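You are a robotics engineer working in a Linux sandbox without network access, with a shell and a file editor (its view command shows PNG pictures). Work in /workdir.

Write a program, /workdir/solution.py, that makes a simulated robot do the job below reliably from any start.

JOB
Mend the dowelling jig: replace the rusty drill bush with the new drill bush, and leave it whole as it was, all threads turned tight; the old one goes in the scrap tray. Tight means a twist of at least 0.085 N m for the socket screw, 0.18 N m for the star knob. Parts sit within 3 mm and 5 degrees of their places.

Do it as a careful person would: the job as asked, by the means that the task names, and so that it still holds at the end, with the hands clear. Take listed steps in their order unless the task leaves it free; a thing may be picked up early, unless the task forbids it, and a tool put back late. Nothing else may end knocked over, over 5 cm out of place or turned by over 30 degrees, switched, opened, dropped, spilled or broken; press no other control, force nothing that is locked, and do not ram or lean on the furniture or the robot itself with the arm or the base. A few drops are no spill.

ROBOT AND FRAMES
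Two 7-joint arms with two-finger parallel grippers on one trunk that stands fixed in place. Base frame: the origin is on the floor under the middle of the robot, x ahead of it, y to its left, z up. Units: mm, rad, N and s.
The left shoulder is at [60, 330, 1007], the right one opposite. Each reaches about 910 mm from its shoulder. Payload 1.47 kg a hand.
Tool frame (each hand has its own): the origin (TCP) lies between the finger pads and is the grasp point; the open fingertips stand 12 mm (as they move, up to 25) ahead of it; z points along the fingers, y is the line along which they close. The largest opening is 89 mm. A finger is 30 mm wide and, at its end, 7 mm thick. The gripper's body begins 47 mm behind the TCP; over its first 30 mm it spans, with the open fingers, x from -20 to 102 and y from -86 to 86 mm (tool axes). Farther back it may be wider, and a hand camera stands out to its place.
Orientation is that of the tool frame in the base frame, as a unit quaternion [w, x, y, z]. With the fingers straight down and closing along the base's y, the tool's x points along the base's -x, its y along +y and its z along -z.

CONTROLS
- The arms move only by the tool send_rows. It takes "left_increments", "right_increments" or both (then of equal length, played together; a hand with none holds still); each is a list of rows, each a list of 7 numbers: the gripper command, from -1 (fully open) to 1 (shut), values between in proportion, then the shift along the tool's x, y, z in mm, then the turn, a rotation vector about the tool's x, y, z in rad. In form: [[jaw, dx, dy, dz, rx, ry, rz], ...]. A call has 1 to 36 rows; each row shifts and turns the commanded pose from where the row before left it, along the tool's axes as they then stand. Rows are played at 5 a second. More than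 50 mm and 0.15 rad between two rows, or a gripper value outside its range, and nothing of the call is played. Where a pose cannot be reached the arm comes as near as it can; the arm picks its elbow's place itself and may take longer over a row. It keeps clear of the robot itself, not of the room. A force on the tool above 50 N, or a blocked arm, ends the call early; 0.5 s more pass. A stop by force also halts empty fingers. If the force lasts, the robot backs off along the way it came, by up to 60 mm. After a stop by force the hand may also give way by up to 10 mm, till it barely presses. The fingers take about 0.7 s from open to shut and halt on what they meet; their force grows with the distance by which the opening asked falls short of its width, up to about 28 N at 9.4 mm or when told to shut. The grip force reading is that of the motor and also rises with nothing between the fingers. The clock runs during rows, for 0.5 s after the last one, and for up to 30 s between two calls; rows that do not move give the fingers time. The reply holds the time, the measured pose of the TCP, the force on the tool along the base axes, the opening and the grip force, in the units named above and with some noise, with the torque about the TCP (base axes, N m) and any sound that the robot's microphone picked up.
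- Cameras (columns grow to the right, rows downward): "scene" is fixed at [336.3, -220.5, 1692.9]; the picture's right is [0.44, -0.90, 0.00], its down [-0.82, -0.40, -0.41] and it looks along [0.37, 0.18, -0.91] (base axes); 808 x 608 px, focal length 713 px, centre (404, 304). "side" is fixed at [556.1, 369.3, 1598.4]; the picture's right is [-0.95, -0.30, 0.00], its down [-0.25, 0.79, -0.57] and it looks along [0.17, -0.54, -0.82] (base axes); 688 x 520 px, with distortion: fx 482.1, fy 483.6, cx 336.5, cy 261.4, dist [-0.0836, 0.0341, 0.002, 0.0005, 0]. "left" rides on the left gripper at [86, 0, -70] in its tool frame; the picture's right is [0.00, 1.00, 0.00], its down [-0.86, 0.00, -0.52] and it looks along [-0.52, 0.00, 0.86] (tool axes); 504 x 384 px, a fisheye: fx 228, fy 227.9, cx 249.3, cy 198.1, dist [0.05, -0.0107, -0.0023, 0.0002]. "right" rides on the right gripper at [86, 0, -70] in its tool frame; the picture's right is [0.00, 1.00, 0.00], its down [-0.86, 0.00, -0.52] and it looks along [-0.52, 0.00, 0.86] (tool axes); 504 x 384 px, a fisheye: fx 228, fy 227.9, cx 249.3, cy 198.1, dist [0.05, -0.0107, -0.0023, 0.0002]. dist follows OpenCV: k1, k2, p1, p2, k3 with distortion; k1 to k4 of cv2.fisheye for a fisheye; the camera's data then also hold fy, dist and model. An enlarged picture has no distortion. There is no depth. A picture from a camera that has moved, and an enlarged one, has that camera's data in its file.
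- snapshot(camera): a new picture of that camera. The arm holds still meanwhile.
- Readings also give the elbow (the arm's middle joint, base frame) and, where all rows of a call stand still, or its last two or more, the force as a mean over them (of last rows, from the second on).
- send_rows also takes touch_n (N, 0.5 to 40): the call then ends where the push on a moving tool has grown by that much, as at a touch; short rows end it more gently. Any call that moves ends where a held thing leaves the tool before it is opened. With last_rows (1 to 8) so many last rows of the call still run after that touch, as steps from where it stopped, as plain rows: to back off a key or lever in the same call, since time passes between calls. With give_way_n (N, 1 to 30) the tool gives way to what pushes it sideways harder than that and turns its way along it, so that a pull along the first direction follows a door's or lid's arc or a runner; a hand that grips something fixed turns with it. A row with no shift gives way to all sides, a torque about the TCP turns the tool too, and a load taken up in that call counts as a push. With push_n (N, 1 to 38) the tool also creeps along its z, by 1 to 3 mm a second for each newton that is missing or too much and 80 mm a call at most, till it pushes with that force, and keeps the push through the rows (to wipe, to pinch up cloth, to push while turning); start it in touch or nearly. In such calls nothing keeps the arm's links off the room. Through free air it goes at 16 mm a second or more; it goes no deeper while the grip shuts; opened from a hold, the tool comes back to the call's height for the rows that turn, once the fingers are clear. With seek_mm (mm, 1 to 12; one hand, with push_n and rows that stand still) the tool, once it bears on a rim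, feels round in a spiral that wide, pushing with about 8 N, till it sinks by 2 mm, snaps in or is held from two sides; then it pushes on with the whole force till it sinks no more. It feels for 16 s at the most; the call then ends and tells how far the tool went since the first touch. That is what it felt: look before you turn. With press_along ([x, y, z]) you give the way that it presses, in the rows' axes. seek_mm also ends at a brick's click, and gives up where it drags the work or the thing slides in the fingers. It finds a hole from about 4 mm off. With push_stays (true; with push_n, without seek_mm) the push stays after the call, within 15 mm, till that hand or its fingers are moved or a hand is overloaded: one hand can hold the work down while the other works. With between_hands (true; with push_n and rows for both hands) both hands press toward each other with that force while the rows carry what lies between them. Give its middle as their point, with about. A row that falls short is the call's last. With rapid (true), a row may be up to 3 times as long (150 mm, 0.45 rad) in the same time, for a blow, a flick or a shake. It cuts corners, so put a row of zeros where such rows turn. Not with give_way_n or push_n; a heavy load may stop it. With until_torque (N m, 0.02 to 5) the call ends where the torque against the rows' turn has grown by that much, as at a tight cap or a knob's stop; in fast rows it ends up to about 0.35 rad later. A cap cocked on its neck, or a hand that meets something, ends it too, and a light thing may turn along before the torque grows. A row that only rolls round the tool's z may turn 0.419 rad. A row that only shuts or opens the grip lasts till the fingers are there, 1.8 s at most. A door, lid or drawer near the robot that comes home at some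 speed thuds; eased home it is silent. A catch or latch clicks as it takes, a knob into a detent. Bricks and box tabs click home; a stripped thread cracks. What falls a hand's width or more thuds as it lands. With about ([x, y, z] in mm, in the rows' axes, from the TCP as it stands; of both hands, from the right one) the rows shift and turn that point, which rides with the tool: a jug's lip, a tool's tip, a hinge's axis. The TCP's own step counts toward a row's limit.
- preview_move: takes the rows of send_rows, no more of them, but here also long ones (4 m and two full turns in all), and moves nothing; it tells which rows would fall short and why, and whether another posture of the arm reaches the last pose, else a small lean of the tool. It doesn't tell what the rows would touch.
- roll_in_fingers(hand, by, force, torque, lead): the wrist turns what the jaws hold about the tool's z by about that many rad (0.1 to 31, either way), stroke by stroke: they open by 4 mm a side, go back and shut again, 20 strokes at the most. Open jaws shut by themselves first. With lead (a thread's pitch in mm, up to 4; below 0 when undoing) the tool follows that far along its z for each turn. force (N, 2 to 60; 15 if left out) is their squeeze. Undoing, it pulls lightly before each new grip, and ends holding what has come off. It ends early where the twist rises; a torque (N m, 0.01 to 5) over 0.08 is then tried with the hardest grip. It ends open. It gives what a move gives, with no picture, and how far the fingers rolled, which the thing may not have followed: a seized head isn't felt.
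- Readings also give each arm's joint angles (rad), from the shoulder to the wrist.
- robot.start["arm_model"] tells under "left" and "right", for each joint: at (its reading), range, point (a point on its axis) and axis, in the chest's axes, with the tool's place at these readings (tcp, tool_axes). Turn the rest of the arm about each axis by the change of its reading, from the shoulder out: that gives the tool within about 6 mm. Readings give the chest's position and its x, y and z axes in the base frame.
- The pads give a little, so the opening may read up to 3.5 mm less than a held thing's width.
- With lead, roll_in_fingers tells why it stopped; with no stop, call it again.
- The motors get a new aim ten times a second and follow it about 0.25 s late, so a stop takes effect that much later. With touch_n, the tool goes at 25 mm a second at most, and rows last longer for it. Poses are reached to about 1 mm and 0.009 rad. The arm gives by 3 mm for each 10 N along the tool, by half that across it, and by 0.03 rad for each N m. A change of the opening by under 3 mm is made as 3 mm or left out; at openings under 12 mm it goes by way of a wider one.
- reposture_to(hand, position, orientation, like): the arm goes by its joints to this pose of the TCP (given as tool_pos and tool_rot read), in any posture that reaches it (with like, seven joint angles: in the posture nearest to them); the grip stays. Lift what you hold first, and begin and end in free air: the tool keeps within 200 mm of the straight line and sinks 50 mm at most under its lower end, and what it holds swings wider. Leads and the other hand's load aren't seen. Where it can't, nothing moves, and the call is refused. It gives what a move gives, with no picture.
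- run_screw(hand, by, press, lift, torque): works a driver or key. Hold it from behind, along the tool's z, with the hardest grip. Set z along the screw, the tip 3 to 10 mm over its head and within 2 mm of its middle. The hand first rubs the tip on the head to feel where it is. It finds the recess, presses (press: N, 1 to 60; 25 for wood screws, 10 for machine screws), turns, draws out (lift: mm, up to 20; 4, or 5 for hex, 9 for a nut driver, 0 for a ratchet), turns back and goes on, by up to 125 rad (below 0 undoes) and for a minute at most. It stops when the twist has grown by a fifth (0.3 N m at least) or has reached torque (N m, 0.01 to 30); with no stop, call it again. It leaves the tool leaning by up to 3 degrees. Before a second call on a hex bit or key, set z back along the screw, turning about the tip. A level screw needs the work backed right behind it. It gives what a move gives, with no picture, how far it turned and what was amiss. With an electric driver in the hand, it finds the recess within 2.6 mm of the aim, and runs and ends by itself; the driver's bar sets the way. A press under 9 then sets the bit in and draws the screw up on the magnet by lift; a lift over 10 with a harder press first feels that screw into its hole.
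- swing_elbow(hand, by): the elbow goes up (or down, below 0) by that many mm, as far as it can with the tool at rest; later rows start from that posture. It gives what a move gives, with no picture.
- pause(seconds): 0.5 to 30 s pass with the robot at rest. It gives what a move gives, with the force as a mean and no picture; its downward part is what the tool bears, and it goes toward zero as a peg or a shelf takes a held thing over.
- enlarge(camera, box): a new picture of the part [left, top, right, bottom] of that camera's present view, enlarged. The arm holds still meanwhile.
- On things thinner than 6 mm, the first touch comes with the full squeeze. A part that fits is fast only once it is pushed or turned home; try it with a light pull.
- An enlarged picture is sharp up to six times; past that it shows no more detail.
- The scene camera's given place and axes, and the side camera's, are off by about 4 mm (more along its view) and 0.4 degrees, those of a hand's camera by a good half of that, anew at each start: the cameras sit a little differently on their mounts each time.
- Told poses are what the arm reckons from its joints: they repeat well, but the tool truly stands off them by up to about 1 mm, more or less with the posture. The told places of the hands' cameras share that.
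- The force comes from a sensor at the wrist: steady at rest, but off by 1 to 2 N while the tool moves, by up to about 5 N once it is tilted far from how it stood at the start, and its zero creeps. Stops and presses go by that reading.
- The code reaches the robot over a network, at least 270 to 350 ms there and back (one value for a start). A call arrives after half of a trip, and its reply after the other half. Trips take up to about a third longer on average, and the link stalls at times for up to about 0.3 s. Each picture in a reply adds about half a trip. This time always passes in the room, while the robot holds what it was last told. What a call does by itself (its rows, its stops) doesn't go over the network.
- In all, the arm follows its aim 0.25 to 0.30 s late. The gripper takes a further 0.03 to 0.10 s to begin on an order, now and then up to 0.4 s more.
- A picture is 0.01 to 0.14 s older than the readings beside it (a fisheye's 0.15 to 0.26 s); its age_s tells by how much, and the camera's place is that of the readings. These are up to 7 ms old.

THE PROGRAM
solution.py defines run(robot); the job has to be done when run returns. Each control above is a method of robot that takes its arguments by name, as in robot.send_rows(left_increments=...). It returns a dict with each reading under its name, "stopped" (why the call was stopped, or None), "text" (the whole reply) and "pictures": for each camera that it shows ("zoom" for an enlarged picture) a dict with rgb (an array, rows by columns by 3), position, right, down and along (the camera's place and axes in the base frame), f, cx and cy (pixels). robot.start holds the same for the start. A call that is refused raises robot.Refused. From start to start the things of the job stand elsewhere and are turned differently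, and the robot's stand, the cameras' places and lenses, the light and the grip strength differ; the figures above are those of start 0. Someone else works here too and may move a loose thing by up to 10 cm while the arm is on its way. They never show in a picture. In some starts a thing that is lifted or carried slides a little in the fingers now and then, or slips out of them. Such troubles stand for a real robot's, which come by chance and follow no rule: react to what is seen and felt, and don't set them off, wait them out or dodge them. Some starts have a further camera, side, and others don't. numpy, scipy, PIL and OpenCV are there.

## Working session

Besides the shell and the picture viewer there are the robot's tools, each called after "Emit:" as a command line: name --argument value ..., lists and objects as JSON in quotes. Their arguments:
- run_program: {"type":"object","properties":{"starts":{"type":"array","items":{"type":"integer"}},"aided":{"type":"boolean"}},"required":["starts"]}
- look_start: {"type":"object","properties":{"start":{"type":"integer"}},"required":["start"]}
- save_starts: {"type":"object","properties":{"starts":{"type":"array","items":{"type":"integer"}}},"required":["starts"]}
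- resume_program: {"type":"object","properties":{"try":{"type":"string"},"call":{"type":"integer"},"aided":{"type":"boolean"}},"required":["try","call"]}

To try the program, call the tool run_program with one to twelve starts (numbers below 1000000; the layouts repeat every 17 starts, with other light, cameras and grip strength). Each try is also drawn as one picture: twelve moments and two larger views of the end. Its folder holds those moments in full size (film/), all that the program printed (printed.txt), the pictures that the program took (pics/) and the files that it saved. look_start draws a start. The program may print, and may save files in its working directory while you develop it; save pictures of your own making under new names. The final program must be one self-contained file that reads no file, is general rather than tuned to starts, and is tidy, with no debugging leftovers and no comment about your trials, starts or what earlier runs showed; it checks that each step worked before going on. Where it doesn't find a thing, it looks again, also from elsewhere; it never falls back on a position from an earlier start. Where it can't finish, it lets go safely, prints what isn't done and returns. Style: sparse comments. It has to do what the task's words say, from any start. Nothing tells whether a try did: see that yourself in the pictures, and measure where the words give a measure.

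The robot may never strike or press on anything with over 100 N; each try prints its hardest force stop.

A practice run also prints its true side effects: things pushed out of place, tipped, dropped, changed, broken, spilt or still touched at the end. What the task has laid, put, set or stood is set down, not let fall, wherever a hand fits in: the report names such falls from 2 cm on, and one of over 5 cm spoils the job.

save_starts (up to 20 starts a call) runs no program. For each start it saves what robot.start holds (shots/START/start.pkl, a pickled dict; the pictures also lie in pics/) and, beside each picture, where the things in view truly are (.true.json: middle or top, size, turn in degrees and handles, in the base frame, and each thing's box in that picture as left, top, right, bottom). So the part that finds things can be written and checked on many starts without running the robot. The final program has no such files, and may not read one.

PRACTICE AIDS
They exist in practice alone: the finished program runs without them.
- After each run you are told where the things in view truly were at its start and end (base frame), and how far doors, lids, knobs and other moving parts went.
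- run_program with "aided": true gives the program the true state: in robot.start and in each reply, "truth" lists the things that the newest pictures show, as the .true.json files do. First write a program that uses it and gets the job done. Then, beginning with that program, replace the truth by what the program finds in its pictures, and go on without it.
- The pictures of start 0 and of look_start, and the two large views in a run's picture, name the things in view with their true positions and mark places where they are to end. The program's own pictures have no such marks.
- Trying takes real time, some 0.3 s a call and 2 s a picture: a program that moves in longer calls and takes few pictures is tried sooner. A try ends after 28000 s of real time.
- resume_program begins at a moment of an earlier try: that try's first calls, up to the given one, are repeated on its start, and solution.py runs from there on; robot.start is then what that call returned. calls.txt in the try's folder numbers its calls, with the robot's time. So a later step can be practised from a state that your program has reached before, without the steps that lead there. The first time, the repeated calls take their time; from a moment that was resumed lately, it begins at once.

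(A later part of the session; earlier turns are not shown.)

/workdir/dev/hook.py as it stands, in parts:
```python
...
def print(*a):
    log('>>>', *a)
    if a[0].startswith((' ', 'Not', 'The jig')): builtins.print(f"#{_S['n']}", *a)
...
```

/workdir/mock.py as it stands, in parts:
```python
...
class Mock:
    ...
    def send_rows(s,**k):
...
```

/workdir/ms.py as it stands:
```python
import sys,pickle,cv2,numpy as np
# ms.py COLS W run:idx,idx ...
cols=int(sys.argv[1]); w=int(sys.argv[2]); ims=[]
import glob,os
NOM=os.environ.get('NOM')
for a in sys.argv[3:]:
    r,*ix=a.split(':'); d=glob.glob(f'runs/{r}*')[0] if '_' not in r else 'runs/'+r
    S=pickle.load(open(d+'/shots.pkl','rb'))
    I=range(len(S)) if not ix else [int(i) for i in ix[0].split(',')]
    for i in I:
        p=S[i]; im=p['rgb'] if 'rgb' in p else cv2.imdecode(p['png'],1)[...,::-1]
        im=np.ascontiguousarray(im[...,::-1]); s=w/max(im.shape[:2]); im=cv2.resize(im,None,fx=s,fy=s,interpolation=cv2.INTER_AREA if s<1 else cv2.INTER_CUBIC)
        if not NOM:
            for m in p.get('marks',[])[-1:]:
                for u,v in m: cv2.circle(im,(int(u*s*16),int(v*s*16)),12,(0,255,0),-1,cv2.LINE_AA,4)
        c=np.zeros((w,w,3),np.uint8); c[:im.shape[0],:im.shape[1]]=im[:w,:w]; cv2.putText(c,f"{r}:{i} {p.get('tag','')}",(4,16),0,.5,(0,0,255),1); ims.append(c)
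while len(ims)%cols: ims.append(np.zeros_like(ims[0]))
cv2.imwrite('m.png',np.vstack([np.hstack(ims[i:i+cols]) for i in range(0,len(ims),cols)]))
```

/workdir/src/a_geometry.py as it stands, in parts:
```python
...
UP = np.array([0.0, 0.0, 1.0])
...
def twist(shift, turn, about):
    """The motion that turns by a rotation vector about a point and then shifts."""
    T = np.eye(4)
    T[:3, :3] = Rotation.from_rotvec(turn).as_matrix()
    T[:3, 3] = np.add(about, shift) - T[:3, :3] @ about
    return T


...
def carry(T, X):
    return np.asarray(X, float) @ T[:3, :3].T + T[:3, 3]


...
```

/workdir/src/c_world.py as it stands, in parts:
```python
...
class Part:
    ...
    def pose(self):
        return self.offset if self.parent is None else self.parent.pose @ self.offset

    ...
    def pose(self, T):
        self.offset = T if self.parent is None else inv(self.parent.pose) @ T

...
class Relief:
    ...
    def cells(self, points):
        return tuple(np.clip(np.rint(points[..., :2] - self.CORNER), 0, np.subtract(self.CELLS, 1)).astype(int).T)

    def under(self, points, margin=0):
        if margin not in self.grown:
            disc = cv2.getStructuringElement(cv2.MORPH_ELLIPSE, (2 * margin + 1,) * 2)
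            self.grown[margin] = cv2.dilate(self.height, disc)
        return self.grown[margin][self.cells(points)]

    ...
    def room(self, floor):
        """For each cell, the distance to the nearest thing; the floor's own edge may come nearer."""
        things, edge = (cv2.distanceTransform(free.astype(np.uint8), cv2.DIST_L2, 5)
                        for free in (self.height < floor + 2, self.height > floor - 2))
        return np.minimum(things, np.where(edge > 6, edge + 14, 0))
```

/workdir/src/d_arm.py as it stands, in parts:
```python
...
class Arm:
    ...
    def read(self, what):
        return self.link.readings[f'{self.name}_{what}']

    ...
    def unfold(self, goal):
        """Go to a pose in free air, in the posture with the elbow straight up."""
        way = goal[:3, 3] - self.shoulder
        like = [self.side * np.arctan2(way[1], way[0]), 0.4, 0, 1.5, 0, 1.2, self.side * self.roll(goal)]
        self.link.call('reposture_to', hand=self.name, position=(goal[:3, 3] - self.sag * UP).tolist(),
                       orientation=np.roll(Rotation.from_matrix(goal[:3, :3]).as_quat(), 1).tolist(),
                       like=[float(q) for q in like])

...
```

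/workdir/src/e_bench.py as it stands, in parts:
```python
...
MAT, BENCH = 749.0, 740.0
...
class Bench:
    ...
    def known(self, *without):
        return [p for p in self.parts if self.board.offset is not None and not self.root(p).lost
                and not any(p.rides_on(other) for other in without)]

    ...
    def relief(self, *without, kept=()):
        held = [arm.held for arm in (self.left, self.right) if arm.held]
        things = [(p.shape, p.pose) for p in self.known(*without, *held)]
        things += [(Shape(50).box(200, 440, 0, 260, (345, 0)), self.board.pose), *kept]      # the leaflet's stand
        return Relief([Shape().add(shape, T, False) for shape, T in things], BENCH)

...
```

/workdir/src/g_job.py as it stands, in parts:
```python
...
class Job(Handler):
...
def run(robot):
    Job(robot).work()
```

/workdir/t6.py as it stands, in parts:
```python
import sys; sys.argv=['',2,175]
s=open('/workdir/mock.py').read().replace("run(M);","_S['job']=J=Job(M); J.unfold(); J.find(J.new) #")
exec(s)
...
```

```bash
cd /workdir; cut -c1-230 runs/014_start2/log.txt | grep -v "match\[.*bush 0\.[0-4]" | tail -n +14;  cut -c1-230 runs/014_start13/log.txt | grep -v "match\[.*bush 0\.[0-4]"| tail -n +16
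```

```text
#8 enlarge right [152, 55, 360, 263] _zoom<sight<_sight<align
     match[3] jig 0.93 moved 4.5 c[ 705.3 -205.   783. ] yaw -39.8 tilt 0.0 | err [1.3 0.  1. ] true yaw -40.0 tilt 0
#9 41s r travel<go<sight<_sight x16  p[ 702.  -202.3  894.3] tilt0.3 q7 2.00 r 2.10 w88.8 F[ 0.4  0.1 -0.2] Tz0.0 
#10 enlarge right [136, 58, 355, 278] _zoom<sight<_sight<align
     match[4] jig 0.96 moved 3.1 c[ 704.2 -204.2  783.2] yaw -40.0 tilt 0.0 | err [0.2 0.8 1.2] true yaw -40.0 tilt 0
     mend right [-0.55 -0.74  0.65] [0.04 0.21 0.  ] c[ 705.  -204.3  782.5] yaw -39.9 tilt 0.0 | err [1.  0.7 0.5] true yaw -40.0 tilt 0
>>> measure the left of the board
#11 47s r travel<park<go<sight x22  p[ 580.  -539.8  980.9] tilt0.1 q7 -0.05 r -0.00 w88.8 F[ 0.1  0.4 -0.5] Tz0.0 
#12 53s l travel<go<sight<_sight x24  p[637.2  52.7 893.3] tilt0.3 q7 -2.13 r -2.10 w88.8 F[0. 0. 0.] Tz-0.01 
#13 enlarge left [185, 86, 326, 227] _zoom<sight<_sight<work
     match[5] screw holder 0.94 moved 7.1 c[634.1  49.9 752. ] yaw -0.2 tilt 0.0
#14 58s l travel<go<sight<_sight x16  p[638.7  52.8 894.6] tilt0.1 q7 -0.16 r -0.00 w88.8 F[0.2 0.  0. ] Tz-0.01 
#15 enlarge left [169, 79, 328, 238] _zoom<sight<_sight<work
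     match[6] screw holder 1.00 moved 9.3 c[634.4  53.8 748.6] yaw -0.0 tilt 0.0
#16 63s l travel<go<sight<_sight x16  p[639.   52.7 894.9] tilt0.2 q7 1.80 r 2.10 w88.8 F[0.3 0.1 0.3] Tz-0.01 
#17 enlarge left [168, 78, 326, 235] _zoom<sight<_sight<work
     match[7] screw holder 1.00 moved 8.7 c[640.1  50.5 748.8] yaw -0.0 tilt 0.0
     mend left [ 3.17  2.3  -8.51] [-0.01  0.03 -0.01] c[636.2  50.5 757. ] yaw -0.1 tilt 0.0
>>> find the new bush
#18 69s l travel<go<search<find x17  p[689.   95.  939.2] tilt0.2 q7 -0.12 r -0.00 w88.8 F[ 0.1  0.1 -0.4] Tz-0.01 
#19 enlarge left [103, 0, 373, 269] _zoom<search<find<work
     scan[8] new bush 0.71 c[639.7 101.7 758.9] yaw 178.9 tilt 81.4 | err [-200.3  -46.3    9.9] true yaw 22.0 tilt 82 33.8s
     scan[8] new bush 0.68 c[639.2 101.8 758.9] yaw 179.2 tilt 81.4 | err [-200.8  -46.2    9.9] true yaw 22.0 tilt 82 33.8s
     scan[8] new bush 0.68 c[639.2 101.8 758.9] yaw 179.2 tilt 81.4 | err [-200.8  -46.2    9.9] true yaw 22.0 tilt 82 33.8s
#20 104s l travel<park<go<confirm x18  p[580.5 540.4 979.4] tilt0.3 q7 -0.02 r 0.01 w88.8 F[ 0.2 -0.2 -0.3] Tz-0.01 
#21 110s r travel<go<confirm<search x23  p[591.9  66.5 899.4] tilt0.5 q7 0.07 r 0.00 w88.8 F[0.2 0.2 0.2] Tz0.0 
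#22 enlarge right [204, 53, 293, 141] _zoom<confirm<search<find
#23 112s r travel<go<confirm<search x1  p[590.6  66.3 897.9] tilt0.2 q7 0.07 r 0.00 w88.8 F[0.1 0.3 0.3] Tz0.0 
#24 enlarge right [205, 54, 293, 142] _zoom<confirm<search<find
#25 120s r travel<park<search<find x23  p[ 581.1 -539.8  978.7] tilt0.5 q7 -0.05 r 0.00 w88.8 F[ 0.6  0.1 -0.1] Tz-0.01 
#26 enlarge scene [120, 192, 344, 417] _zoom<search<find<work
     scan[11] new bush 0.61 c[841.7 145.8 750.3] yaw -1.7 tilt 95.2 | err [ 1.7 -2.2  1.3] true yaw 22.0 tilt 82 37.6s
     scan[11] new bush 0.61 c[841.7 145.8 750.3] yaw -1.7 tilt 95.2 | err [ 1.7 -2.2  1.3] true yaw 22.0 tilt 82 37.6s
     scan[11] new bush 0.60 c[841.9 146.3 749.9] yaw 179.5 tilt 81.4 | err [ 1.9 -1.7  0.9] true yaw 22.0 tilt 82 37.6s
#27 154s l travel<go<confirm<search x15  p[696.5 179.8 897.3] tilt0.3 q7 -0.14 r -0.00 w88.8 F[ 0.2  0.1 -0.1] Tz-0.01 
#28 enlarge left [204, 0, 288, 84] _zoom<confirm<search<find
     match[12] new bush 0.62 moved 3.2 c[841.  148.1 749.9] yaw 179.8 tilt 81.4 | err [1.  0.1 0.9] true yaw 22.0 tilt 82
     match[12] new bush 0.51 moved 2.1 c[840.8 146.2 750.3] yaw 176.1 tilt 95.2 | err [ 0.8 -1.8  1.3] true yaw 22.0 tilt 82
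>>> feel the height of the jig
#29 160s l travel<park<go<level x15  p[581.2 540.1 981.5] tilt0.2 q7 -0.04 r 0.00 w88.8 F[ 0.1 -0.1  0. ] Tz-0.01 
#30 164s r travel<go<level<work x15  p[ 714.8 -190.6  897.3] tilt0.3 q7 0.02 r 0.01 w88.8 F[ 0.3  0.3 -0.2] Tz-0.01 
#31 enlarge right [178, 84, 352, 259] _zoom<measure<see<level
     match[13] jig 0.91 moved 0.4 c[ 704.9 -203.8  782.5] yaw -39.5 tilt 0.0 | err [0.9 1.2 0.5] true yaw -40.0 tilt 0
#32 166s r move<level<work<run x3  p[ 715.6 -191.3  865.3] tilt0.5 q7 0.01 r -0.00 w13.7 F[-0.1 -0.2  0.1] Tz-0.01 
#33 169s r feel<level<work<run x11 {'touch_n': 2.5} p[ 715.8 -191.8  856.1] tilt0.0 q7 0.01 r -0.00 w13.7 F[0.6 0.3 0.2] Tz-0.02 stopped in row 7 (right hand): the force on the tool changed by as much as was asked; the comma
#34 170s r move<level<work<run x1  p[ 715.8 -191.7  868.2] tilt0.2 q7 0.01 r -0.00 w13.7 F[0.1 0.5 0. ] Tz-0.02 
>>> fetch the new bush
     plan new bush NONE 0.9s
     plan new bush left w14 at [833. 159. 773.] slope 22 roll 1.52 -> [657. -45. 782.] slope 22 roll -0.59 0.5s
#35 177s r travel<park<go<approach x17  p[ 580.2 -539.5  979.8] tilt0.2 q7 -0.04 r -0.00 w13.7 F[0.4 0.3 0. ] Tz-0.01 
#36 183s l travel<go<approach<take x22  p[833.2 159.4 869.7] tilt22.2 q7 1.37 r 1.52 w59.9 F[ 0.1  0.  -0.2] Tz0.02 
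#37 enlarge left [249, 152, 309, 212] _zoom<measure<see<approach
     match[14] new bush 0.63 moved 1.5 c[840.1 149.3 749.9] yaw 179.7 tilt 81.4 | err [0.1 1.3 0.9] true yaw 22.0 tilt 82
#38 186s l move<approach<take<fetch x5  p[827.7 161.9 788.5] tilt22.5 q7 1.37 r 1.53 w24.1 F[ 0.3  0.1 -0.2] Tz-0.01 
#39 188s l settle<approach<take<fetch x1  p[826.7 163.  786.5] tilt22.6 q7 1.36 r 1.52 w24.1 F[-0.1 -0.2 -0.2] Tz0.02 
#40 189s l settle<approach<take<fetch x1  p[827.5 163.6 787.9] tilt22.4 q7 1.36 r 1.52 w24.1 F[ 0.3 -0.1  0.1] Tz0.0 
#41 191s l feel<approach<take<fetch x5 {'touch_n': 4.0} p[832.5 159.3 773.4] tilt22.5 q7 1.38 r 1.52 w24.1 F[ 0.2  0.  -0.1] Tz0.02 
#42 193s l shut<take<fetch<work x1  p[833.5 160.3 777. ] tilt22.7 q7 1.38 r 1.52 w12.3 F[0.  0.1 1.5] Tz0.0 
#43 194s l travel<go<put<fetch x27  p[832.3 160.  776.3] tilt22.5 q7 1.37 r 1.52 w0.0 F[0.2 0.  0. ] Tz0.01 stopped in row 1 (left hand): the held thing left the tool; the commanded pose is now the measu
>>>   the new bush left the fingers
#44 195s l release<recover<work<run x1  p[832.3 160.1 776.3] tilt22.5 q7 1.37 r 1.52 w5.9 F[ 0.1 -0.1  0. ] Tz0.02 
#45 197s l move<recover<work<run x5  p[832.  160.  816.3] tilt22.5 q7 1.37 r 1.52 w5.9 F[ 0.3 -0.1 -0.3] Tz0.0 
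#46 202s l travel<go<search<find x22  p[695.3 182.4 939.6] tilt0.4 q7 -0.08 r -0.01 w88.8 F[ 0.1  0.1 -0.5] Tz0.0 
#47 enlarge left [111, 0, 374, 262] _zoom<search<find<fetch
     scan[15] new bush 0.54 c[855.2 139.9 750.3] yaw 173.6 tilt 95.2 | err [ 1.2 -0.1  1.3] true yaw 172.0 tilt 89 16.9s
     scan[15] new bush 0.53 c[845.6 121.6 758.9] yaw -5.8 tilt 81.4 | err [ -8.4 -18.4   9.9] true yaw 172.0 tilt 89 16.9s
     scan[15] new bush 0.51 c[785.3  45.5 759.3] yaw 87.7 tilt 95.2 | err [-68.7 -94.5  10.3] true yaw 172.0 tilt 89 16.9s
#48 222s l travel<go<confirm<search x2  p[708.8 176.8 898.9] tilt0.3 q7 -0.08 r 0.00 w88.8 F[0.2 0.  0. ] Tz0.0 
#49 enlarge left [206, 0, 290, 84] _zoom<confirm<search<find
     match[16] new bush 0.61 moved 0.3 c[855.  139.6 750.3] yaw 174.1 tilt 95.2 | err [ 1.  -0.4  1.3] true yaw 172.0 tilt 89
     match[16] new bush 0.53 moved 1.5 c[855.2 141.1 749.9] yaw 177.6 tilt 81.4 | err [1.2 1.1 0.9] true yaw 172.0 tilt 89
     match[16] new bush 0.54 moved 1.9 c[855.  138.9 749.9] yaw -6.8 tilt 81.4 | err [ 1.  -1.1  0.9] true yaw 172.0 tilt 89
     match[16] new bush 0.63 moved 1.2 c[855.  139.6 750.3] yaw 174.1 tilt 95.2 | err [ 1.  -0.4  1.3] true yaw 172.0 tilt 89
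     plan new bush NONE 0.4s
     plan new bush NONE 0.4s
>>>   there is no way to take the new bush
>>> Not done: fetch the new bush, take the knob off, take the stop bar off, undo the screws, take the keeper plate off, tell the rusty bush, scrap the rusty bush, fit the new bush, fit the keeper plate, run the screws down, tighte
#50 229s l travel<park<leave<work x15  p[581.9 539.8 979.2] tilt0.2 q7 0.01 r 0.01 w88.8 F[ 0.2 -0.2  0. ] Tz0.0 
sag -0.10000000000002274 cpu 117.785209765
#9 43s r travel<go<sight<_sight x16  p[ 689.2 -107.5  894.4] tilt0.2 q7 2.02 r 2.10 w88.8 F[ 0.1 -0.5  0.2] Tz0.01 
#10 enlarge right [139, 56, 340, 257] _zoom<sight<_sight<align
     match[4] jig 0.87 moved 6.8 c[ 688.8 -114.3  784. ] yaw -94.9 tilt 0.0 | err [-0.2 -1.3  2. ] true yaw -95.0 tilt 0
     mend right [ 0.26 -1.43  1.58] [-0.07  0.04 -0.01] c[ 690.  -115.   782.5] yaw -94.9 tilt 0.0 | err [ 1.  -2.   0.5] true yaw -95.0 tilt 0
>>> measure the left of the board
#11 50s r travel<park<go<sight x23  p[ 581.1 -539.1  980.7] tilt0.1 q7 -0.06 r -0.00 w88.8 F[-0.1 -0.4  0.4] Tz-0.02 
#12 55s l travel<go<sight<_sight x21  p[639.5 199.6 896.4] tilt0.1 q7 -2.09 r -2.10 w88.8 F[-0.1  0.5  0.1] Tz0.01 
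#13 enlarge left [182, 82, 330, 229] _zoom<sight<_sight<work
     match[5] screw holder 1.00 moved 1.5 c[638.2 199.4 756.8] yaw 0.3 tilt 0.0
#14 60s l travel<go<sight<_sight x16  p[639.7 199.1 894.7] tilt0.3 q7 -0.11 r 0.01 w88.8 F[-0.4 -0.3  0.3] Tz0.0 
#15 enlarge left [169, 84, 324, 239] _zoom<sight<_sight<work
     match[6] screw holder 0.74 moved 6.8 c[633.6 195.9 757.2] yaw 0.2 tilt 0.0
#16 65s l travel<go<sight<_sight x16  p[639.8 199.4 894.4] tilt0.3 q7 1.84 r 2.10 w88.8 F[-0.1 -0.3 -0.1] Tz0.0 
#17 enlarge left [172, 81, 321, 230] _zoom<sight<_sight<work
     match[7] screw holder 0.99 moved 7.0 c[633.3 202.  756.7] yaw 0.2 tilt 0.0
     mend left [ 0.76 -2.93 -0.27] [0.11 0.06 0.02] c[635.  199.1 757. ] yaw 0.2 tilt 0.0
>>> find the new bush
#18 70s l travel<go<search<find x17  p[689.6 234.5 940.3] tilt0.2 q7 -0.10 r -0.01 w88.8 F[-0.1  0.  -0.6] Tz0.01 
#19 enlarge left [117, 0, 361, 243] _zoom<search<find<work
     scan[8] new bush 0.83 c[791.5 288.8 760. ] yaw -4.3 tilt 0.0 | err [ 0.5 -0.2  0. ] true yaw -161.0 tilt 0 29.5s
     scan[8] new bush 0.76 c[791.4 288.8 760. ] yaw -4.8 tilt 180.0 | err [ 0.4 -0.2  0. ] true yaw -161.0 tilt 0 29.5s
     scan[8] new bush 0.61 c[636.6 245.1 758.9] yaw 179.1 tilt 81.4 | err [-154.4  -43.9   -1.1] true yaw -161.0 tilt 0 29.5s
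#20 102s l travel<go<confirm<search x4  p[732.1 292.9 898.7] tilt0.2 q7 -0.08 r 0.00 w88.8 F[-0.3 -0.3  0.1] Tz0.0 
#21 enlarge left [226, 74, 282, 130] _zoom<confirm<search<find
     match[9] new bush 0.84 moved 0.7 c[791.  288.2 760. ] yaw -4.3 tilt 0.0 | err [-0.  -0.8  0. ] true yaw -161.0 tilt 0
     match[9] new bush 0.84 moved 0.7 c[791.  288.2 760. ] yaw -4.3 tilt 0.0 | err [-0.  -0.8  0. ] true yaw -161.0 tilt 0
     match[9] new bush 0.84 moved 0.7 c[791.  288.2 760. ] yaw 175.7 tilt 0.0 | err [-0.  -0.8  0. ] true yaw -161.0 tilt 0
     match[9] new bush 0.86 moved 0.9 c[790.8 288.2 760. ] yaw 0.5 tilt 180.0 | err [-0.2 -0.8  0. ] true yaw -161.0 tilt 0
     match[9] new bush 0.86 moved 0.9 c[790.8 288.2 760. ] yaw -179.5 tilt 180.0 | err [-0.2 -0.8  0. ] true yaw -161.0 tilt 0
>>> feel the height of the jig
     plan jig right w56 at [694. -73. 790.] slope 0 roll -1.10 -> [684. -53. 790.] slope 0 roll -1.07 0.0s
#22 107s l travel<park<go<approach x12  p[580.1 540.4 980.3] tilt0.3 q7 -0.01 r 0.00 w88.8 F[-0.4  0.2 -0.4] Tz-0.01 
#23 112s r travel<go<approach<take x19  p[693.5 -73.  868.9] tilt0.0 q7 -1.03 r -1.10 w71.9 F[-0.3 -0.4  0. ] Tz0.01 
#24 enlarge right [171, 129, 337, 295] _zoom<measure<see<approach
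     match[10] jig 0.87 moved 0.2 c[ 689.9 -115.1  782.5] yaw -95.0 tilt 0.0 | err [ 0.9 -2.1  0.5] true yaw -95.0 tilt 0
#25 114s r move<approach<take<drag x1  p[693.3 -74.1 860.7] tilt0.2 q7 -1.03 r -1.10 w71.9 F[ 0.2 -1.   0. ] Tz0.01 
#26 115s r settle<approach<take<drag x1  p[693.3 -74.2 859.7] tilt0.0 q7 -1.03 r -1.10 w71.9 F[ 0.3 -0.5  0.1] Tz-0.01 
#27 116s r settle<approach<take<drag x1  p[694.  -72.5 859.8] tilt0.0 q7 -1.03 r -1.10 w71.9 F[ 0.1 -0.9  0.1] Tz0.0 
#28 117s r settle<approach<take<drag x1  p[694.1 -72.6 859.8] tilt0.0 q7 -1.03 r -1.10 w71.9 F[ 0.1 -1.   0.1] Tz0.0 
#29 118s r settle<approach<take<drag x1  p[692.7 -73.5 859.6] tilt0.0 q7 -1.03 r -1.10 w71.9 F[ 0.  -0.8  0.2] Tz-0.01 
#30 122s r feel<approach<take<drag x18 {'touch_n': 4.0} p[692.8 -74.  789.5] tilt0.1 q7 -1.01 r -1.10 w71.9 F[ 0.1 -0.7  0. ] Tz-0.01 
#31 124s r shut<take<drag<arrange x1  p[692.4 -73.8 790. ] tilt0.2 q7 -1.02 r -1.10 w56.1 F[-0.3 -0.6  0.3] Tz0.14 
#32 126s r move<drag<arrange<level x4  p[686.2 -58.6 789.9] tilt0.4 q7 -0.99 r -1.07 w56.1 F[ 2.3 -4.6  2.3] Tz0.18 
#33 128s r release<let_go<drag<arrange x1  p[686.  -58.4 789.9] tilt0.3 q7 -0.99 r -1.07 w71.6 F[ 0.3 -0.3 -0. ] Tz0.01 
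#34 130s r move<withdraw<let_go<drag x6  p[684.5 -53.6 868. ] tilt0.3 q7 -0.99 r -1.06 w71.6 F[-0.1 -0.7 -0.3] Tz0.0 
#35 enlarge right [174, 133, 338, 297] _zoom<measure<see<drag
     match[11] jig 0.88 moved 0.9 c[683.4 -99.8 782.5] yaw -95.2 tilt 0.0 | err [ 0.4 -1.8  0.5] true yaw -95.0 tilt 0
#36 135s r travel<go<level<work x11  p[ 700.3 -101.1  898.1] tilt0.3 q7 0.01 r 0.01 w88.8 F[ 0.5 -0.7 -0.3] Tz0.01 
#37 enlarge right [155, 89, 335, 269] _zoom<measure<see<level
     match[12] jig 0.88 moved 0.2 c[683.6 -99.6 782.5] yaw -95.1 tilt 0.0 | err [ 0.6 -1.6  0.5] true yaw -95.0 tilt 0
#38 137s r move<level<work<run x3  p[ 700.2 -101.5  864.4] tilt0.1 q7 0.00 r 0.00 w13.5 F[ 0.1 -0.3 -0.1] Tz0.01 
#39 139s r feel<level<work<run x11 {'touch_n': 2.5} p[ 700.2 -101.6  856.4] tilt0.2 q7 0.00 r 0.00 w13.5 F[-0.3 -0.5  0.8] Tz0.0 stopped in row 8 (right hand): the force on the tool changed by as much as was asked; the comma
#40 141s r move<level<work<run x1  p[ 700.6 -101.5  867.8] tilt0.1 q7 0.00 r 0.00 w13.5 F[-0.2 -0.4  0.2] Tz0.01 
>>> fetch the new bush
     plan new bush NONE 0.4s
     plan new bush NONE 0.3s
>>>   there is no way to take the new bush
#41 143s r release<recover<work<run x1  p[ 700.6 -101.6  867.8] tilt0.1 q7 0.00 r -0.00 w13.5 F[-0.1 -0.5  0. ] Tz0.01 
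#42 145s r move<recover<work<run x5  p[ 700.4 -101.6  907.1] tilt0.1 q7 0.00 r 0.00 w13.5 F[-0.2 -0.5 -0.4] Tz-0.01 
     plan new bush NONE 0.5s
     plan new bush NONE 0.3s
>>>   there is no way to take the new bush
>>> Not done: fetch the new bush, take the knob off, take the stop bar off, undo the screws, take the keeper plate off, tell the rusty bush, scrap the rusty bush, fit the new bush, fit the keeper plate, run the screws down, tighte
#43 151s r travel<park<leave<work x18  p[ 581.9 -540.5  980.5] tilt0.4 q7 -0.06 r 0.00 w13.5 F[ 0.2 -0.5 -0.2] Tz0.0 
sag -0.39999999999997726 cpu 58.083144822
```

```bash
cd /workdir; NOM=1 python3 ms.py 4 450 014_start0:9,11 014_start13:9 014_start8:9 014_start2:12,14,16,8; mv m.png m1.png; python3 ms.py 4 450 014_start0:9,11 014_start13:9 014_start8:9 014_start2:12,14,16,8
```

```text
(no output)
```

View /workdir/m1.png

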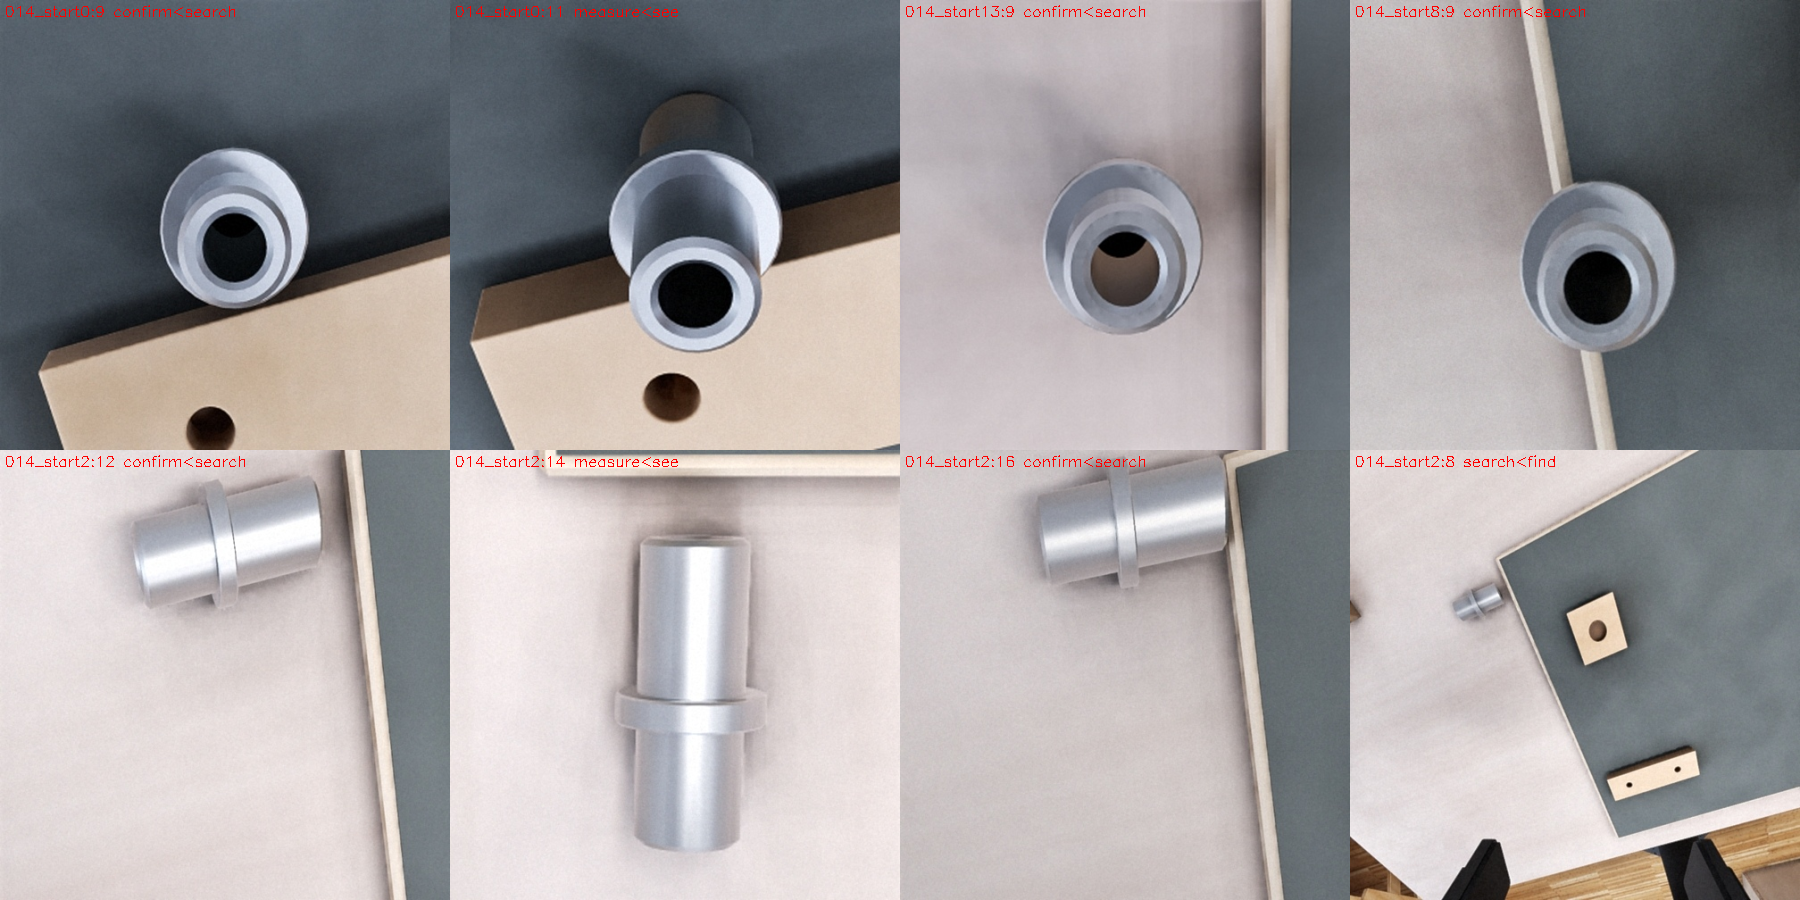

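View /workdir/m.png

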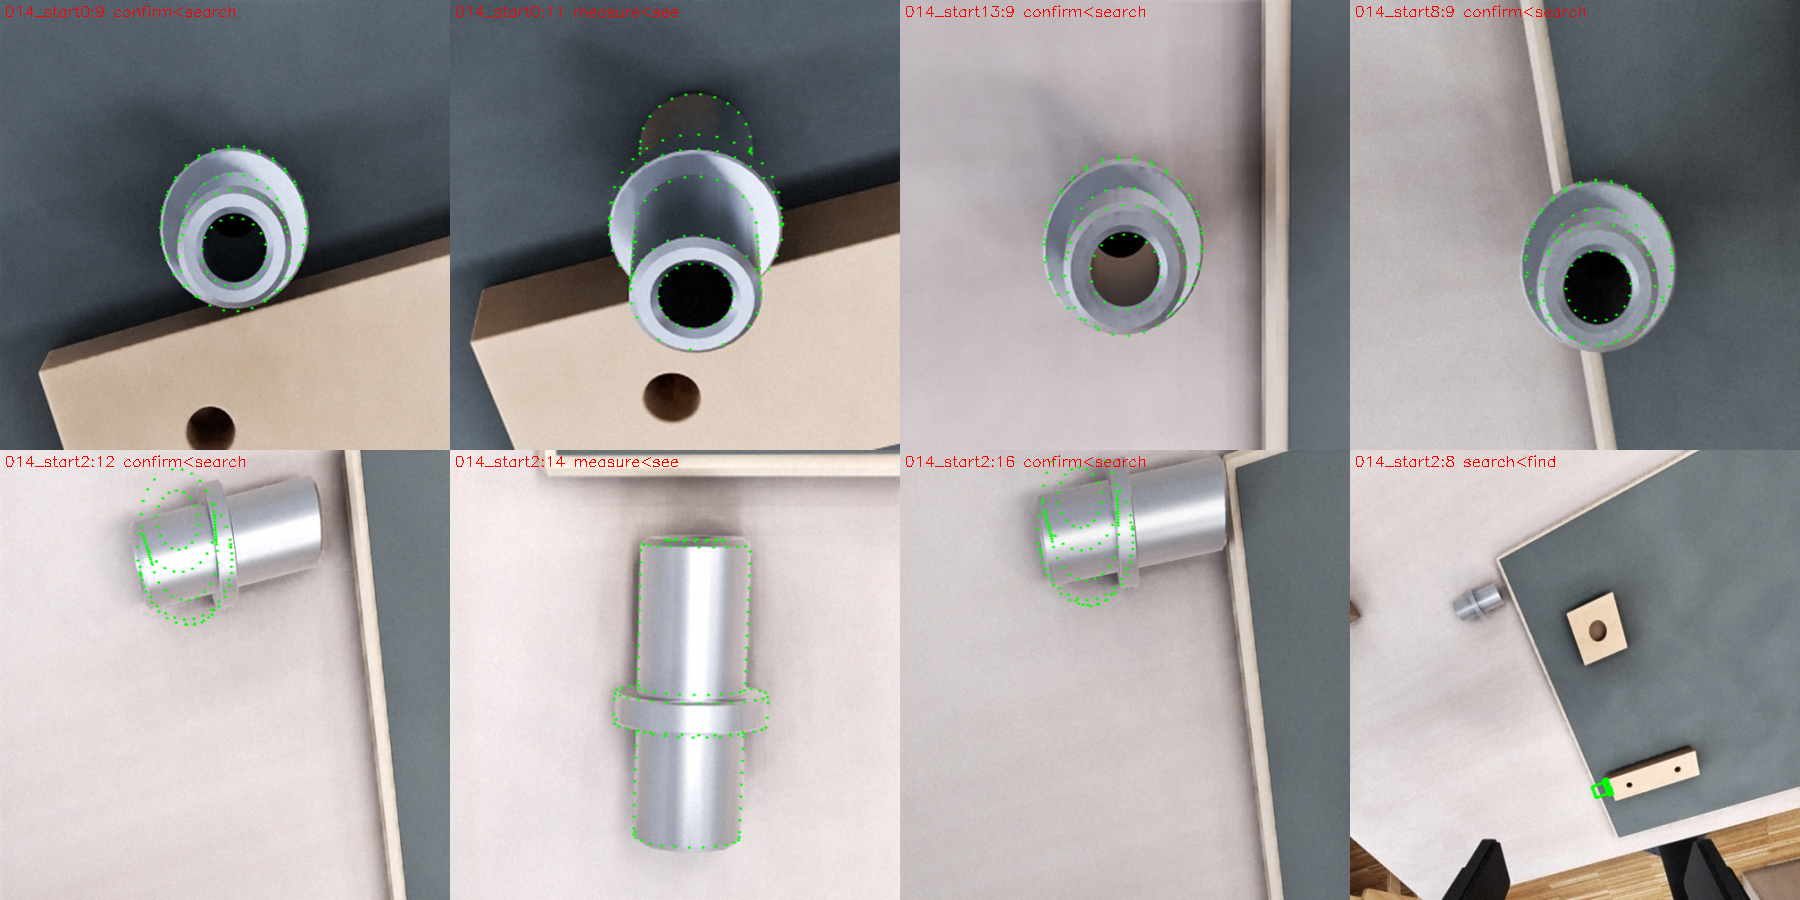

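```bash
cd /workdir; cat mock.py; cat lay.py | head -30
```

```text
import sys,os,json,pickle,copy
N=int(sys.argv[1]); src=open('/workdir/solution.py').read()
os.makedirs(f'/tmp/mock{N}',exist_ok=True); os.chdir(f'/tmp/mock{N}')
main,hook=src.split('# ---- development hook')
exec(compile(main,'solution.py','exec'))
TR=[]
for c in('scene','side','left','right'):
    try: TR+=json.load(open(f'/workdir/shots/{N}/pics/000_{c}.true.json'))['things']
    except Exception: pass
g=lambda n:[t for t in TR if t['name']==n]
b=g('dowelling jig body')[0]; nb=[t for t in g('drill bush') if t['foot_top_z'][0]<755][0]; tray=g('scrap tray')[0]
def callers():
    f=sys._getframe(1); o=[]
    while f: o.append(f.f_code.co_name); f=f.f_back
    return o
class Mock:
    class Refused(Exception): pass
    def __init__(s):
        s.start=pickle.load(open(f'/workdir/shots/{N}/start.pkl','rb')); s.r={k:copy.deepcopy(v) for k,v in s.start.items() if k not in('pictures','truth')}
        s.T={}; s.shut=0; s.count=0; s.tq=0
        for n in('left','right'):
            T=frame(s.r[n+'_tool_pos']); T[:3,:3]=Rotation.from_quat(np.roll(s.r[n+'_tool_rot'],-1)).as_matrix(); s.T[n]=T
    def reply(s,n,stopped=None,dt=1):
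        T=s.T[n]; arm=getattr(_S['job'],n); s.r['time_s']+=dt
        s.r[n+'_tool_pos']=T[:3,3].round(1).tolist(); s.r[n+'_tool_rot']=np.roll(Rotation.from_matrix(T[:3,:3]).as_quat(),1).tolist()
        q=list(s.r[n+'_joint angles']); q[6]=arm.side*arm.roll(T); s.r[n+'_joint angles']=q
        s.r[n+'_torque']=[0,0,s.tq]
        return dict(s.r,stopped=stopped,text='',pictures={})
    def reposture_to(s,hand,position,orientation,like):
        T=frame(position); T[:3,:3]=Rotation.from_quat(np.roll(orientation,-1)).as_matrix(); s.T[hand]=T; return s.reply(hand,dt=4)
    def send_rows(s,**k):
        n='left' if 'left_increments' in k else 'right'; rows=np.array(k[n+'_increments']); who=callers(); stopped=None; arm=getattr(_S['job'],n)
        assert 1<=len(rows)<=36
        for r in rows:
            assert norm(r[1:4])<=50 and (norm(r[4:])<=0.15 or (norm(r[4:6])<1e-9 and abs(r[6])<=0.419)),r
            s.T[n]=s.T[n]@twist(r[1:4],r[4:],np.zeros(3))
            assert arm.spare(s.T[n])>-3,(who,arm.spare(s.T[n]))
            assert abs(arm.roll(s.T[n]))<3.0,(who,arm.roll(s.T[n]))
        s.r[n+'_gripper_width']=s.shut if rows[-1][0]>0.999 else round((1-rows[-1][0])*44.5,1)
        s.r[n+'_wrist_force']=[0,0,0]
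        if 'touch_n' in k:
            up=7 if 'level' in who or 'put' in who else 3 if 'insert' in who else 1.5 if 'engage' in who else 0
            if up and 'draw_out' not in who and 'approach' not in who: s.T[n]=raised(s.T[n],up); stopped='touch'
        if 'run_down' in who and 'until_torque' in k:
            s.count+=1
            if s.count%7==0: stopped='torque'
        if 'is_free' in who and 'fit_knob' in who: s.r[n+'_wrist_force']=[0,0,-5]
        s.tq=s.tq+0.05 if 'tighten' in who else 0
        return s.reply(n,stopped,len(rows)*.2+.85)
    def enlarge(s,camera,box):
        p=dict(s.start['pictures'][camera]); p['rgb']=np.zeros((50,50,3),np.uint8); s.r['time_s']+=.6
        return dict(s.r,stopped=None,text='',pictures={'zoom':p})
M=Mock()
_sh=Arm.shut
def shut(self,part,grip): M.shut=grip.width; _sh(self,part,grip)
Arm.shut=shut
View.score=lambda *a:0.9
View.sweep=lambda self,shape,poses,*a:[(1,frame((tray['top'][0]-85,tray['top'][1]+250,MAT)) if 'survey' in callers() else poses[0])]
def cs(self,shape,T,test): return float(norm(carry(inv(_S['job'].body.pose),T[:3,3])[:1])<5)
View.colour_share=cs
def fit(views,shape,T,*a,**k): return T
def calibrate(views,tools,shape,poses): return poses[0],np.eye(4)
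def match(self,view,part,T,*a,**k):
    if part is self.new and part.lost: return 0.9,scan(self,view,part)[0][1]
    return 0.9,T
Bench.match=match
def scan(self,view,part,*a):
    if part is self.body: return [(0.9,frame((*b['centre'][:2],MAT),np.radians(b['yaw'])))]
    if part is self.new: return [(0.9,part.resting(part.rests[1 if nb['tilt'] else 0],np.array(nb['centre'][:2]),np.radians(float(sys.argv[2]) if len(sys.argv)>2 else nb['yaw']),max(740,nb['foot_top_z'][0])))]
Bench.scan=scan
exec(compile(hook,'hook','exec'))
run(M); builtins.print(N,'sim time',M.r['time_s'],'calls',_S['n'],'dragged',_S['job'].dragged)
import json,numpy as np,pickle
for s in range(17):
    T=[]
    for c in('scene','side','left','right'):
        try: T+=json.load(open(f'shots/{s}/pics/000_{c}.true.json'))['things']
        except Exception as e: pass
    g=lambda n:[t for t in T if t['name']==n]
    b=g('dowelling jig body')[0]; nb=[t for t in g('drill bush') if t['foot_top_z'][0]<755][0]
    k=g('tee handle hex key')[0]; tr=g('scrap tray')[0]; bd={'centre':[tr['top'][0]-85,tr['top'][1]+250]}
    y=np.radians(b['yaw']); c=np.array(b['centre'][:2]); M=np.array([[np.cos(y),-np.sin(y)],[np.sin(y),np.cos(y)]])
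    sr=np.array([60,-330]); sl=np.array([60,330])
    d=lambda p,s:int(np.linalg.norm(np.array(p[:2])-s))
    st=pickle.load(open(f'shots/{s}/start.pkl','rb'))
    print(s,'board',bd['centre'][:2],'jig',c,b['yaw'],'scrR',[d(c+M@[u,-10],sr) for u in(-57,57)],'scrL',[d(c+M@[u,-10],sl) for u in(-57,57)],'new',nb['centre'],nb['tilt'],'L',d(nb['centre'],sl),'R',d(nb['centre'],sr),'key',d(k['centre'],sr),k['yaw'],'tray',d(tr['top'],sr),'chest',st['chest position'])
```

```bash
cd /workdir; python3 lay.py | cut -c1-170; cat > /tmp/t1.py <<'E'
import sys; sys.argv=['x','8']
src=open('/workdir/mock.py').read().replace("run(M);","J=_S['job']=Job(M);J.unfold();0 and")
exec(src)
body=J.body; relief=J.relief(body); room=relief.room(MAT); foot=body.shape.skin[body.shape.skin[:,2]<1]
builtins.print(J.holder.pose, len(foot))
for k in (0,.2,.4,.7,1):
    m=np.array([-60,-20,.4])*k
    T=twist((*m[:2],0),m[2]*UP,body.pose[:3,3])@body.pose
    builtins.print(k,room[relief.cells(carry(T,foot))].min())
E
python3 /tmp/t1.py; python3 mock.py 8; grep "plan jig" /tmp/mock8/log.txt
```

```text
0 board [705.0, -100.0] jig [ 637. -106.] -43.0 scrR [587, 637] scrL [665, 779] new [662.0, 167.0, 769.0] 0 L 623 R 780 key 573 -90.0 tray 730 chest [0.1, 0.1, 1007.1]
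1 board [705.0, -100.0] jig [ 619. -166.] -105.0 scrR [606, 546] scrL [714, 765] new [832.0, 131.0, 769.0] 0 L 797 R 899 key 573 -90.0 tray 730 chest [0.2, 0.2, 1007.1]
2 board [705.0, -200.0] jig [ 704. -205.] -40.0 scrR [613, 685] scrL [780, 894] new [840.0, 148.0, 749.0] 82 L 800 R 914 key 585 -90.0 tray 739 chest [0.0, -0.0, 1007.1]
3 board [705.0, -100.0] jig [ 656. -158.] -147.0 scrR [672, 562] scrL [780, 745] new [743.0, 171.0, 769.0] 0 L 701 R 847 key 573 -90.0 tray 730 chest [-0.1, 0.0, 1007.2]
4 board [705.0, -150.0] jig [ 663. -128.] -135.0 scrR [683, 580] scrL [757, 741] new [782.0, 184.0, 760.0] 0 L 736 R 886 key 577 -90.0 tray 733 chest [0.0, -0.1, 1007.1]
5 board [755.0, -200.0] jig [ 723. -186.] -93.0 scrR [686, 655] scrL [800, 866] new [797.0, 78.0, 769.0] 0 L 778 R 842 key 634 -90.0 tray 789 chest [-0.0, -0.1, 1007.0]
6 board [705.0, -200.0] jig [ 634. -168.] -124.0 scrR [635, 547] scrL [745, 759] new [826.0, 93.0, 769.0] 0 L 801 R 875 key 585 -90.0 tray 739 chest [0.1, -0.1, 1007.0]
7 board [705.0, -100.0] jig [688.  12.] -76.0 scrR [722, 693] scrL [660, 735] new [685.0, 138.0, 769.0] 0 L 653 R 780 key 573 -90.0 tray 730 chest [0.3, -0.0, 1006.8]
8 board [705.0, -100.0] jig [648.  53.] -130.0 scrR [753, 644] scrL [657, 627] new [766.0, 215.0, 769.0] 0 L 715 R 891 key 576 -90.0 tray 730 chest [-0.1, 0.2, 1007.0]
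9 board [705.0, -150.0] jig [ 605. -185.] -95.0 scrR [576, 537] scrL [707, 779] new [685.0, 147.0, 769.0] 0 L 651 R 786 key 577 -90.0 tray 733 chest [-0.1, 0.2, 1007.2]
10 board [705.0, -150.0] jig [ 648. -256.] -57.0 scrR [560, 611] scrL [772, 884] new [728.0, 188.0, 760.0] 0 L 682 R 845 key 577 -90.0 tray 733 chest [-0.1, -0.1, 1007.1]
11 board [705.0, -50.0] jig [644.  41.] -83.0 scrR [709, 660] scrL [613, 676] new [734.0, 241.0, 769.0] 0 L 679 R 883 key 573 -90.0 tray 730 chest [-0.1, 0.2, 1007.0]
12 board [705.0, -100.0] jig [671.  27.] -63.0 scrR [703, 696] scrL [630, 723] new [758.0, 246.0, 760.0] 0 L 703 R 904 key 573 -90.0 tray 730 chest [0.0, -0.0, 1006.9]
13 board [705.0, -50.0] jig [ 689. -113.] -95.0 scrR [681, 634] scrL [733, 791] new [791.0, 289.0, 760.0] 0 L 732 R 957 key 573 -90.0 tray 730 chest [-0.0, -0.0, 1007.0]
14 board [705.0, -100.0] jig [701. -91.] -134.0 scrR [731, 628] scrL [769, 748] new [713.0, 149.0, 769.0] 0 L 677 R 809 key 573 -90.0 tray 730 chest [-0.1, -0.0, 1007.0]
15 board [705.0, -100.0] jig [ 634. -135.] -68.0 scrR [595, 602] scrL [684, 784] new [755.0, 170.0, 769.0] 0 L 713 R 856 key 573 -90.0 tray 730 chest [0.2, -0.2, 1007.1]
16 board [705.0, -200.0] jig [ 648. -202.] -91.0 scrR [607, 581] scrL [748, 824] new [778.0, 136.0, 760.0] 0 L 743 R 855 key 585 -90.0 tray 739 chest [-0.1, 0.0, 1007.0]
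[[  1.   0.   0. 635.]
 [  0.   1.   0. 150.]
 [  0.   0.   1. 749.]
 [  0.   0.   0.   1.]] 394
0 0.0
0.2 0.0
0.4 0.0
0.7 0.0
1 0.0
#394 The jig is mended.
8 sim time 808.5999999999995 calls 394 dragged [-30.01 -14.99   0.1 ]
     plan jig right w56 at [621.  21. 790.] slope 0 roll -0.31 -> [568. -14. 790.] slope 0 roll -0.52 0.0s
     plan jig right w56 at [608.  60. 790.] slope 0 roll -0.45 -> [642.  73. 790.] slope 0 roll -0.37 0.0s
```

```bash
cd /workdir; cat >> /tmp/t1.py <<'E'
h=relief.height
cv2.imwrite('/workdir/m.png',np.hstack([np.clip((h-735)*6,0,255),np.clip(room*4,0,255)])[100:700].reshape(600,2,1800)[:,:,400:1300].reshape(600,1800).astype(np.uint8))
builtins.print(relief.under(carry(body.pose,foot)).max(), [p.name for p in J.known(body)])
E
python3 /tmp/t1.py | tail -1
```

```text
765.0 ['board', 'screw holder', 'key block', 'scrap tray', 'hex key']
```

View /workdir/m.png

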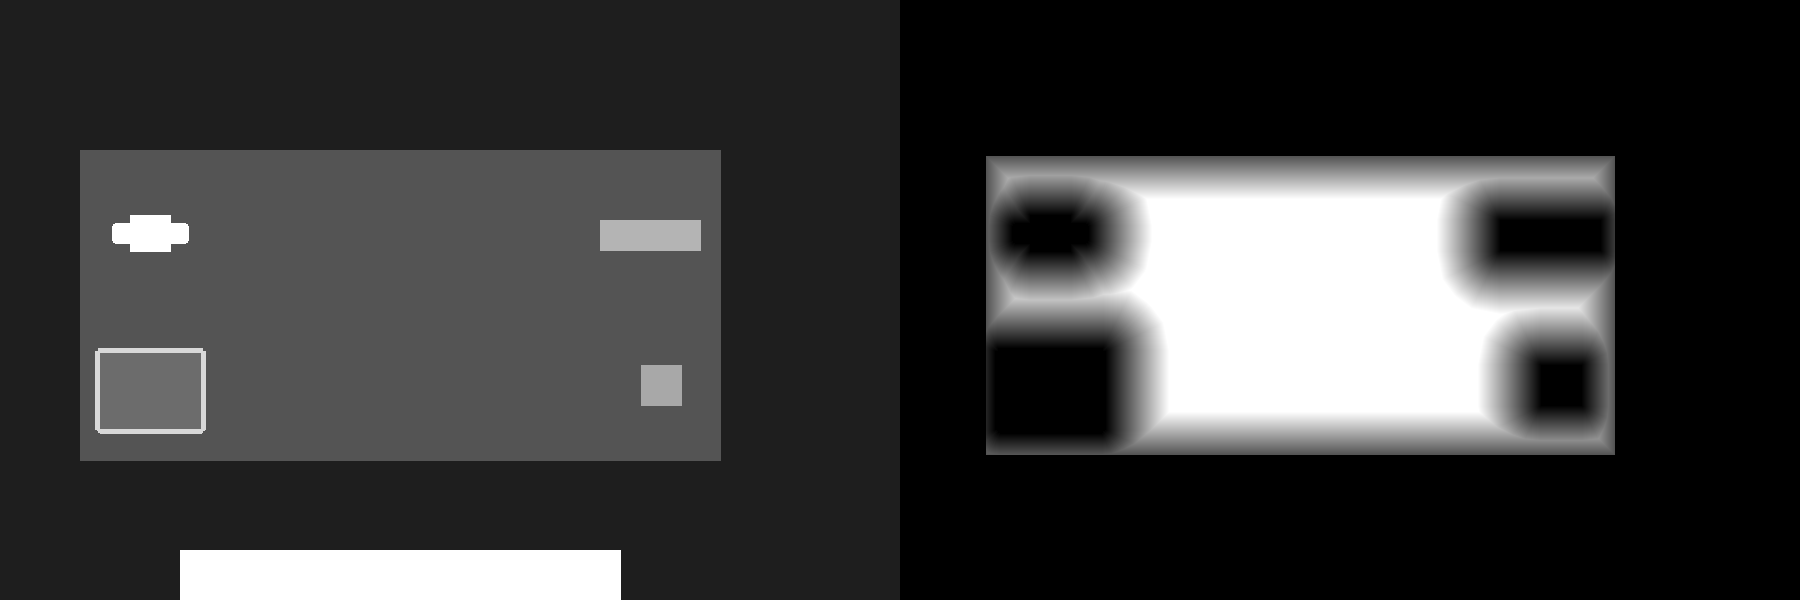

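```bash
cd /workdir; cat > solution.py <<'E'
def run(robot):
    def t(name, **k):
        try:
            r = robot.send_rows(**k); print(name, 'ok', r['time_s'], r['right_tool_pos'], r['right_joint angles'][6], r['stopped'])
        except robot.Refused as e: print(name, 'refused', e)
    t('about', right_increments=[[0,0,0,0,0,0,0.4]]*3, about=[6.5,0,0])
    t('about z', right_increments=[[0,0,0,0.1,0,0,-0.4]]*3, about=[6.5,0,0])
    t('lat .3', right_increments=[[0,0.3,0,0,0,0,0.4]]*3)
    t('lat .9', right_increments=[[0,0.9,0,0,0,0,-0.4]]*3)
    t('lat 1.9', right_increments=[[0,0,1.9,0,0,0,0.3]]*3)
    t('rapid', right_increments=[[0,0,2.6,0,0,0,-0.4]]*3, rapid=True)
    t('rapid+torque', right_increments=[[0,0,2.6,0,0,0,0.4]]*3, rapid=True, until_torque=0.05)
    t('about+torque', right_increments=[[0,0,0,0,0,0,-0.4]]*3, about=[6.5,0,0], until_torque=0.05)
E
```

```text
(no output)
```

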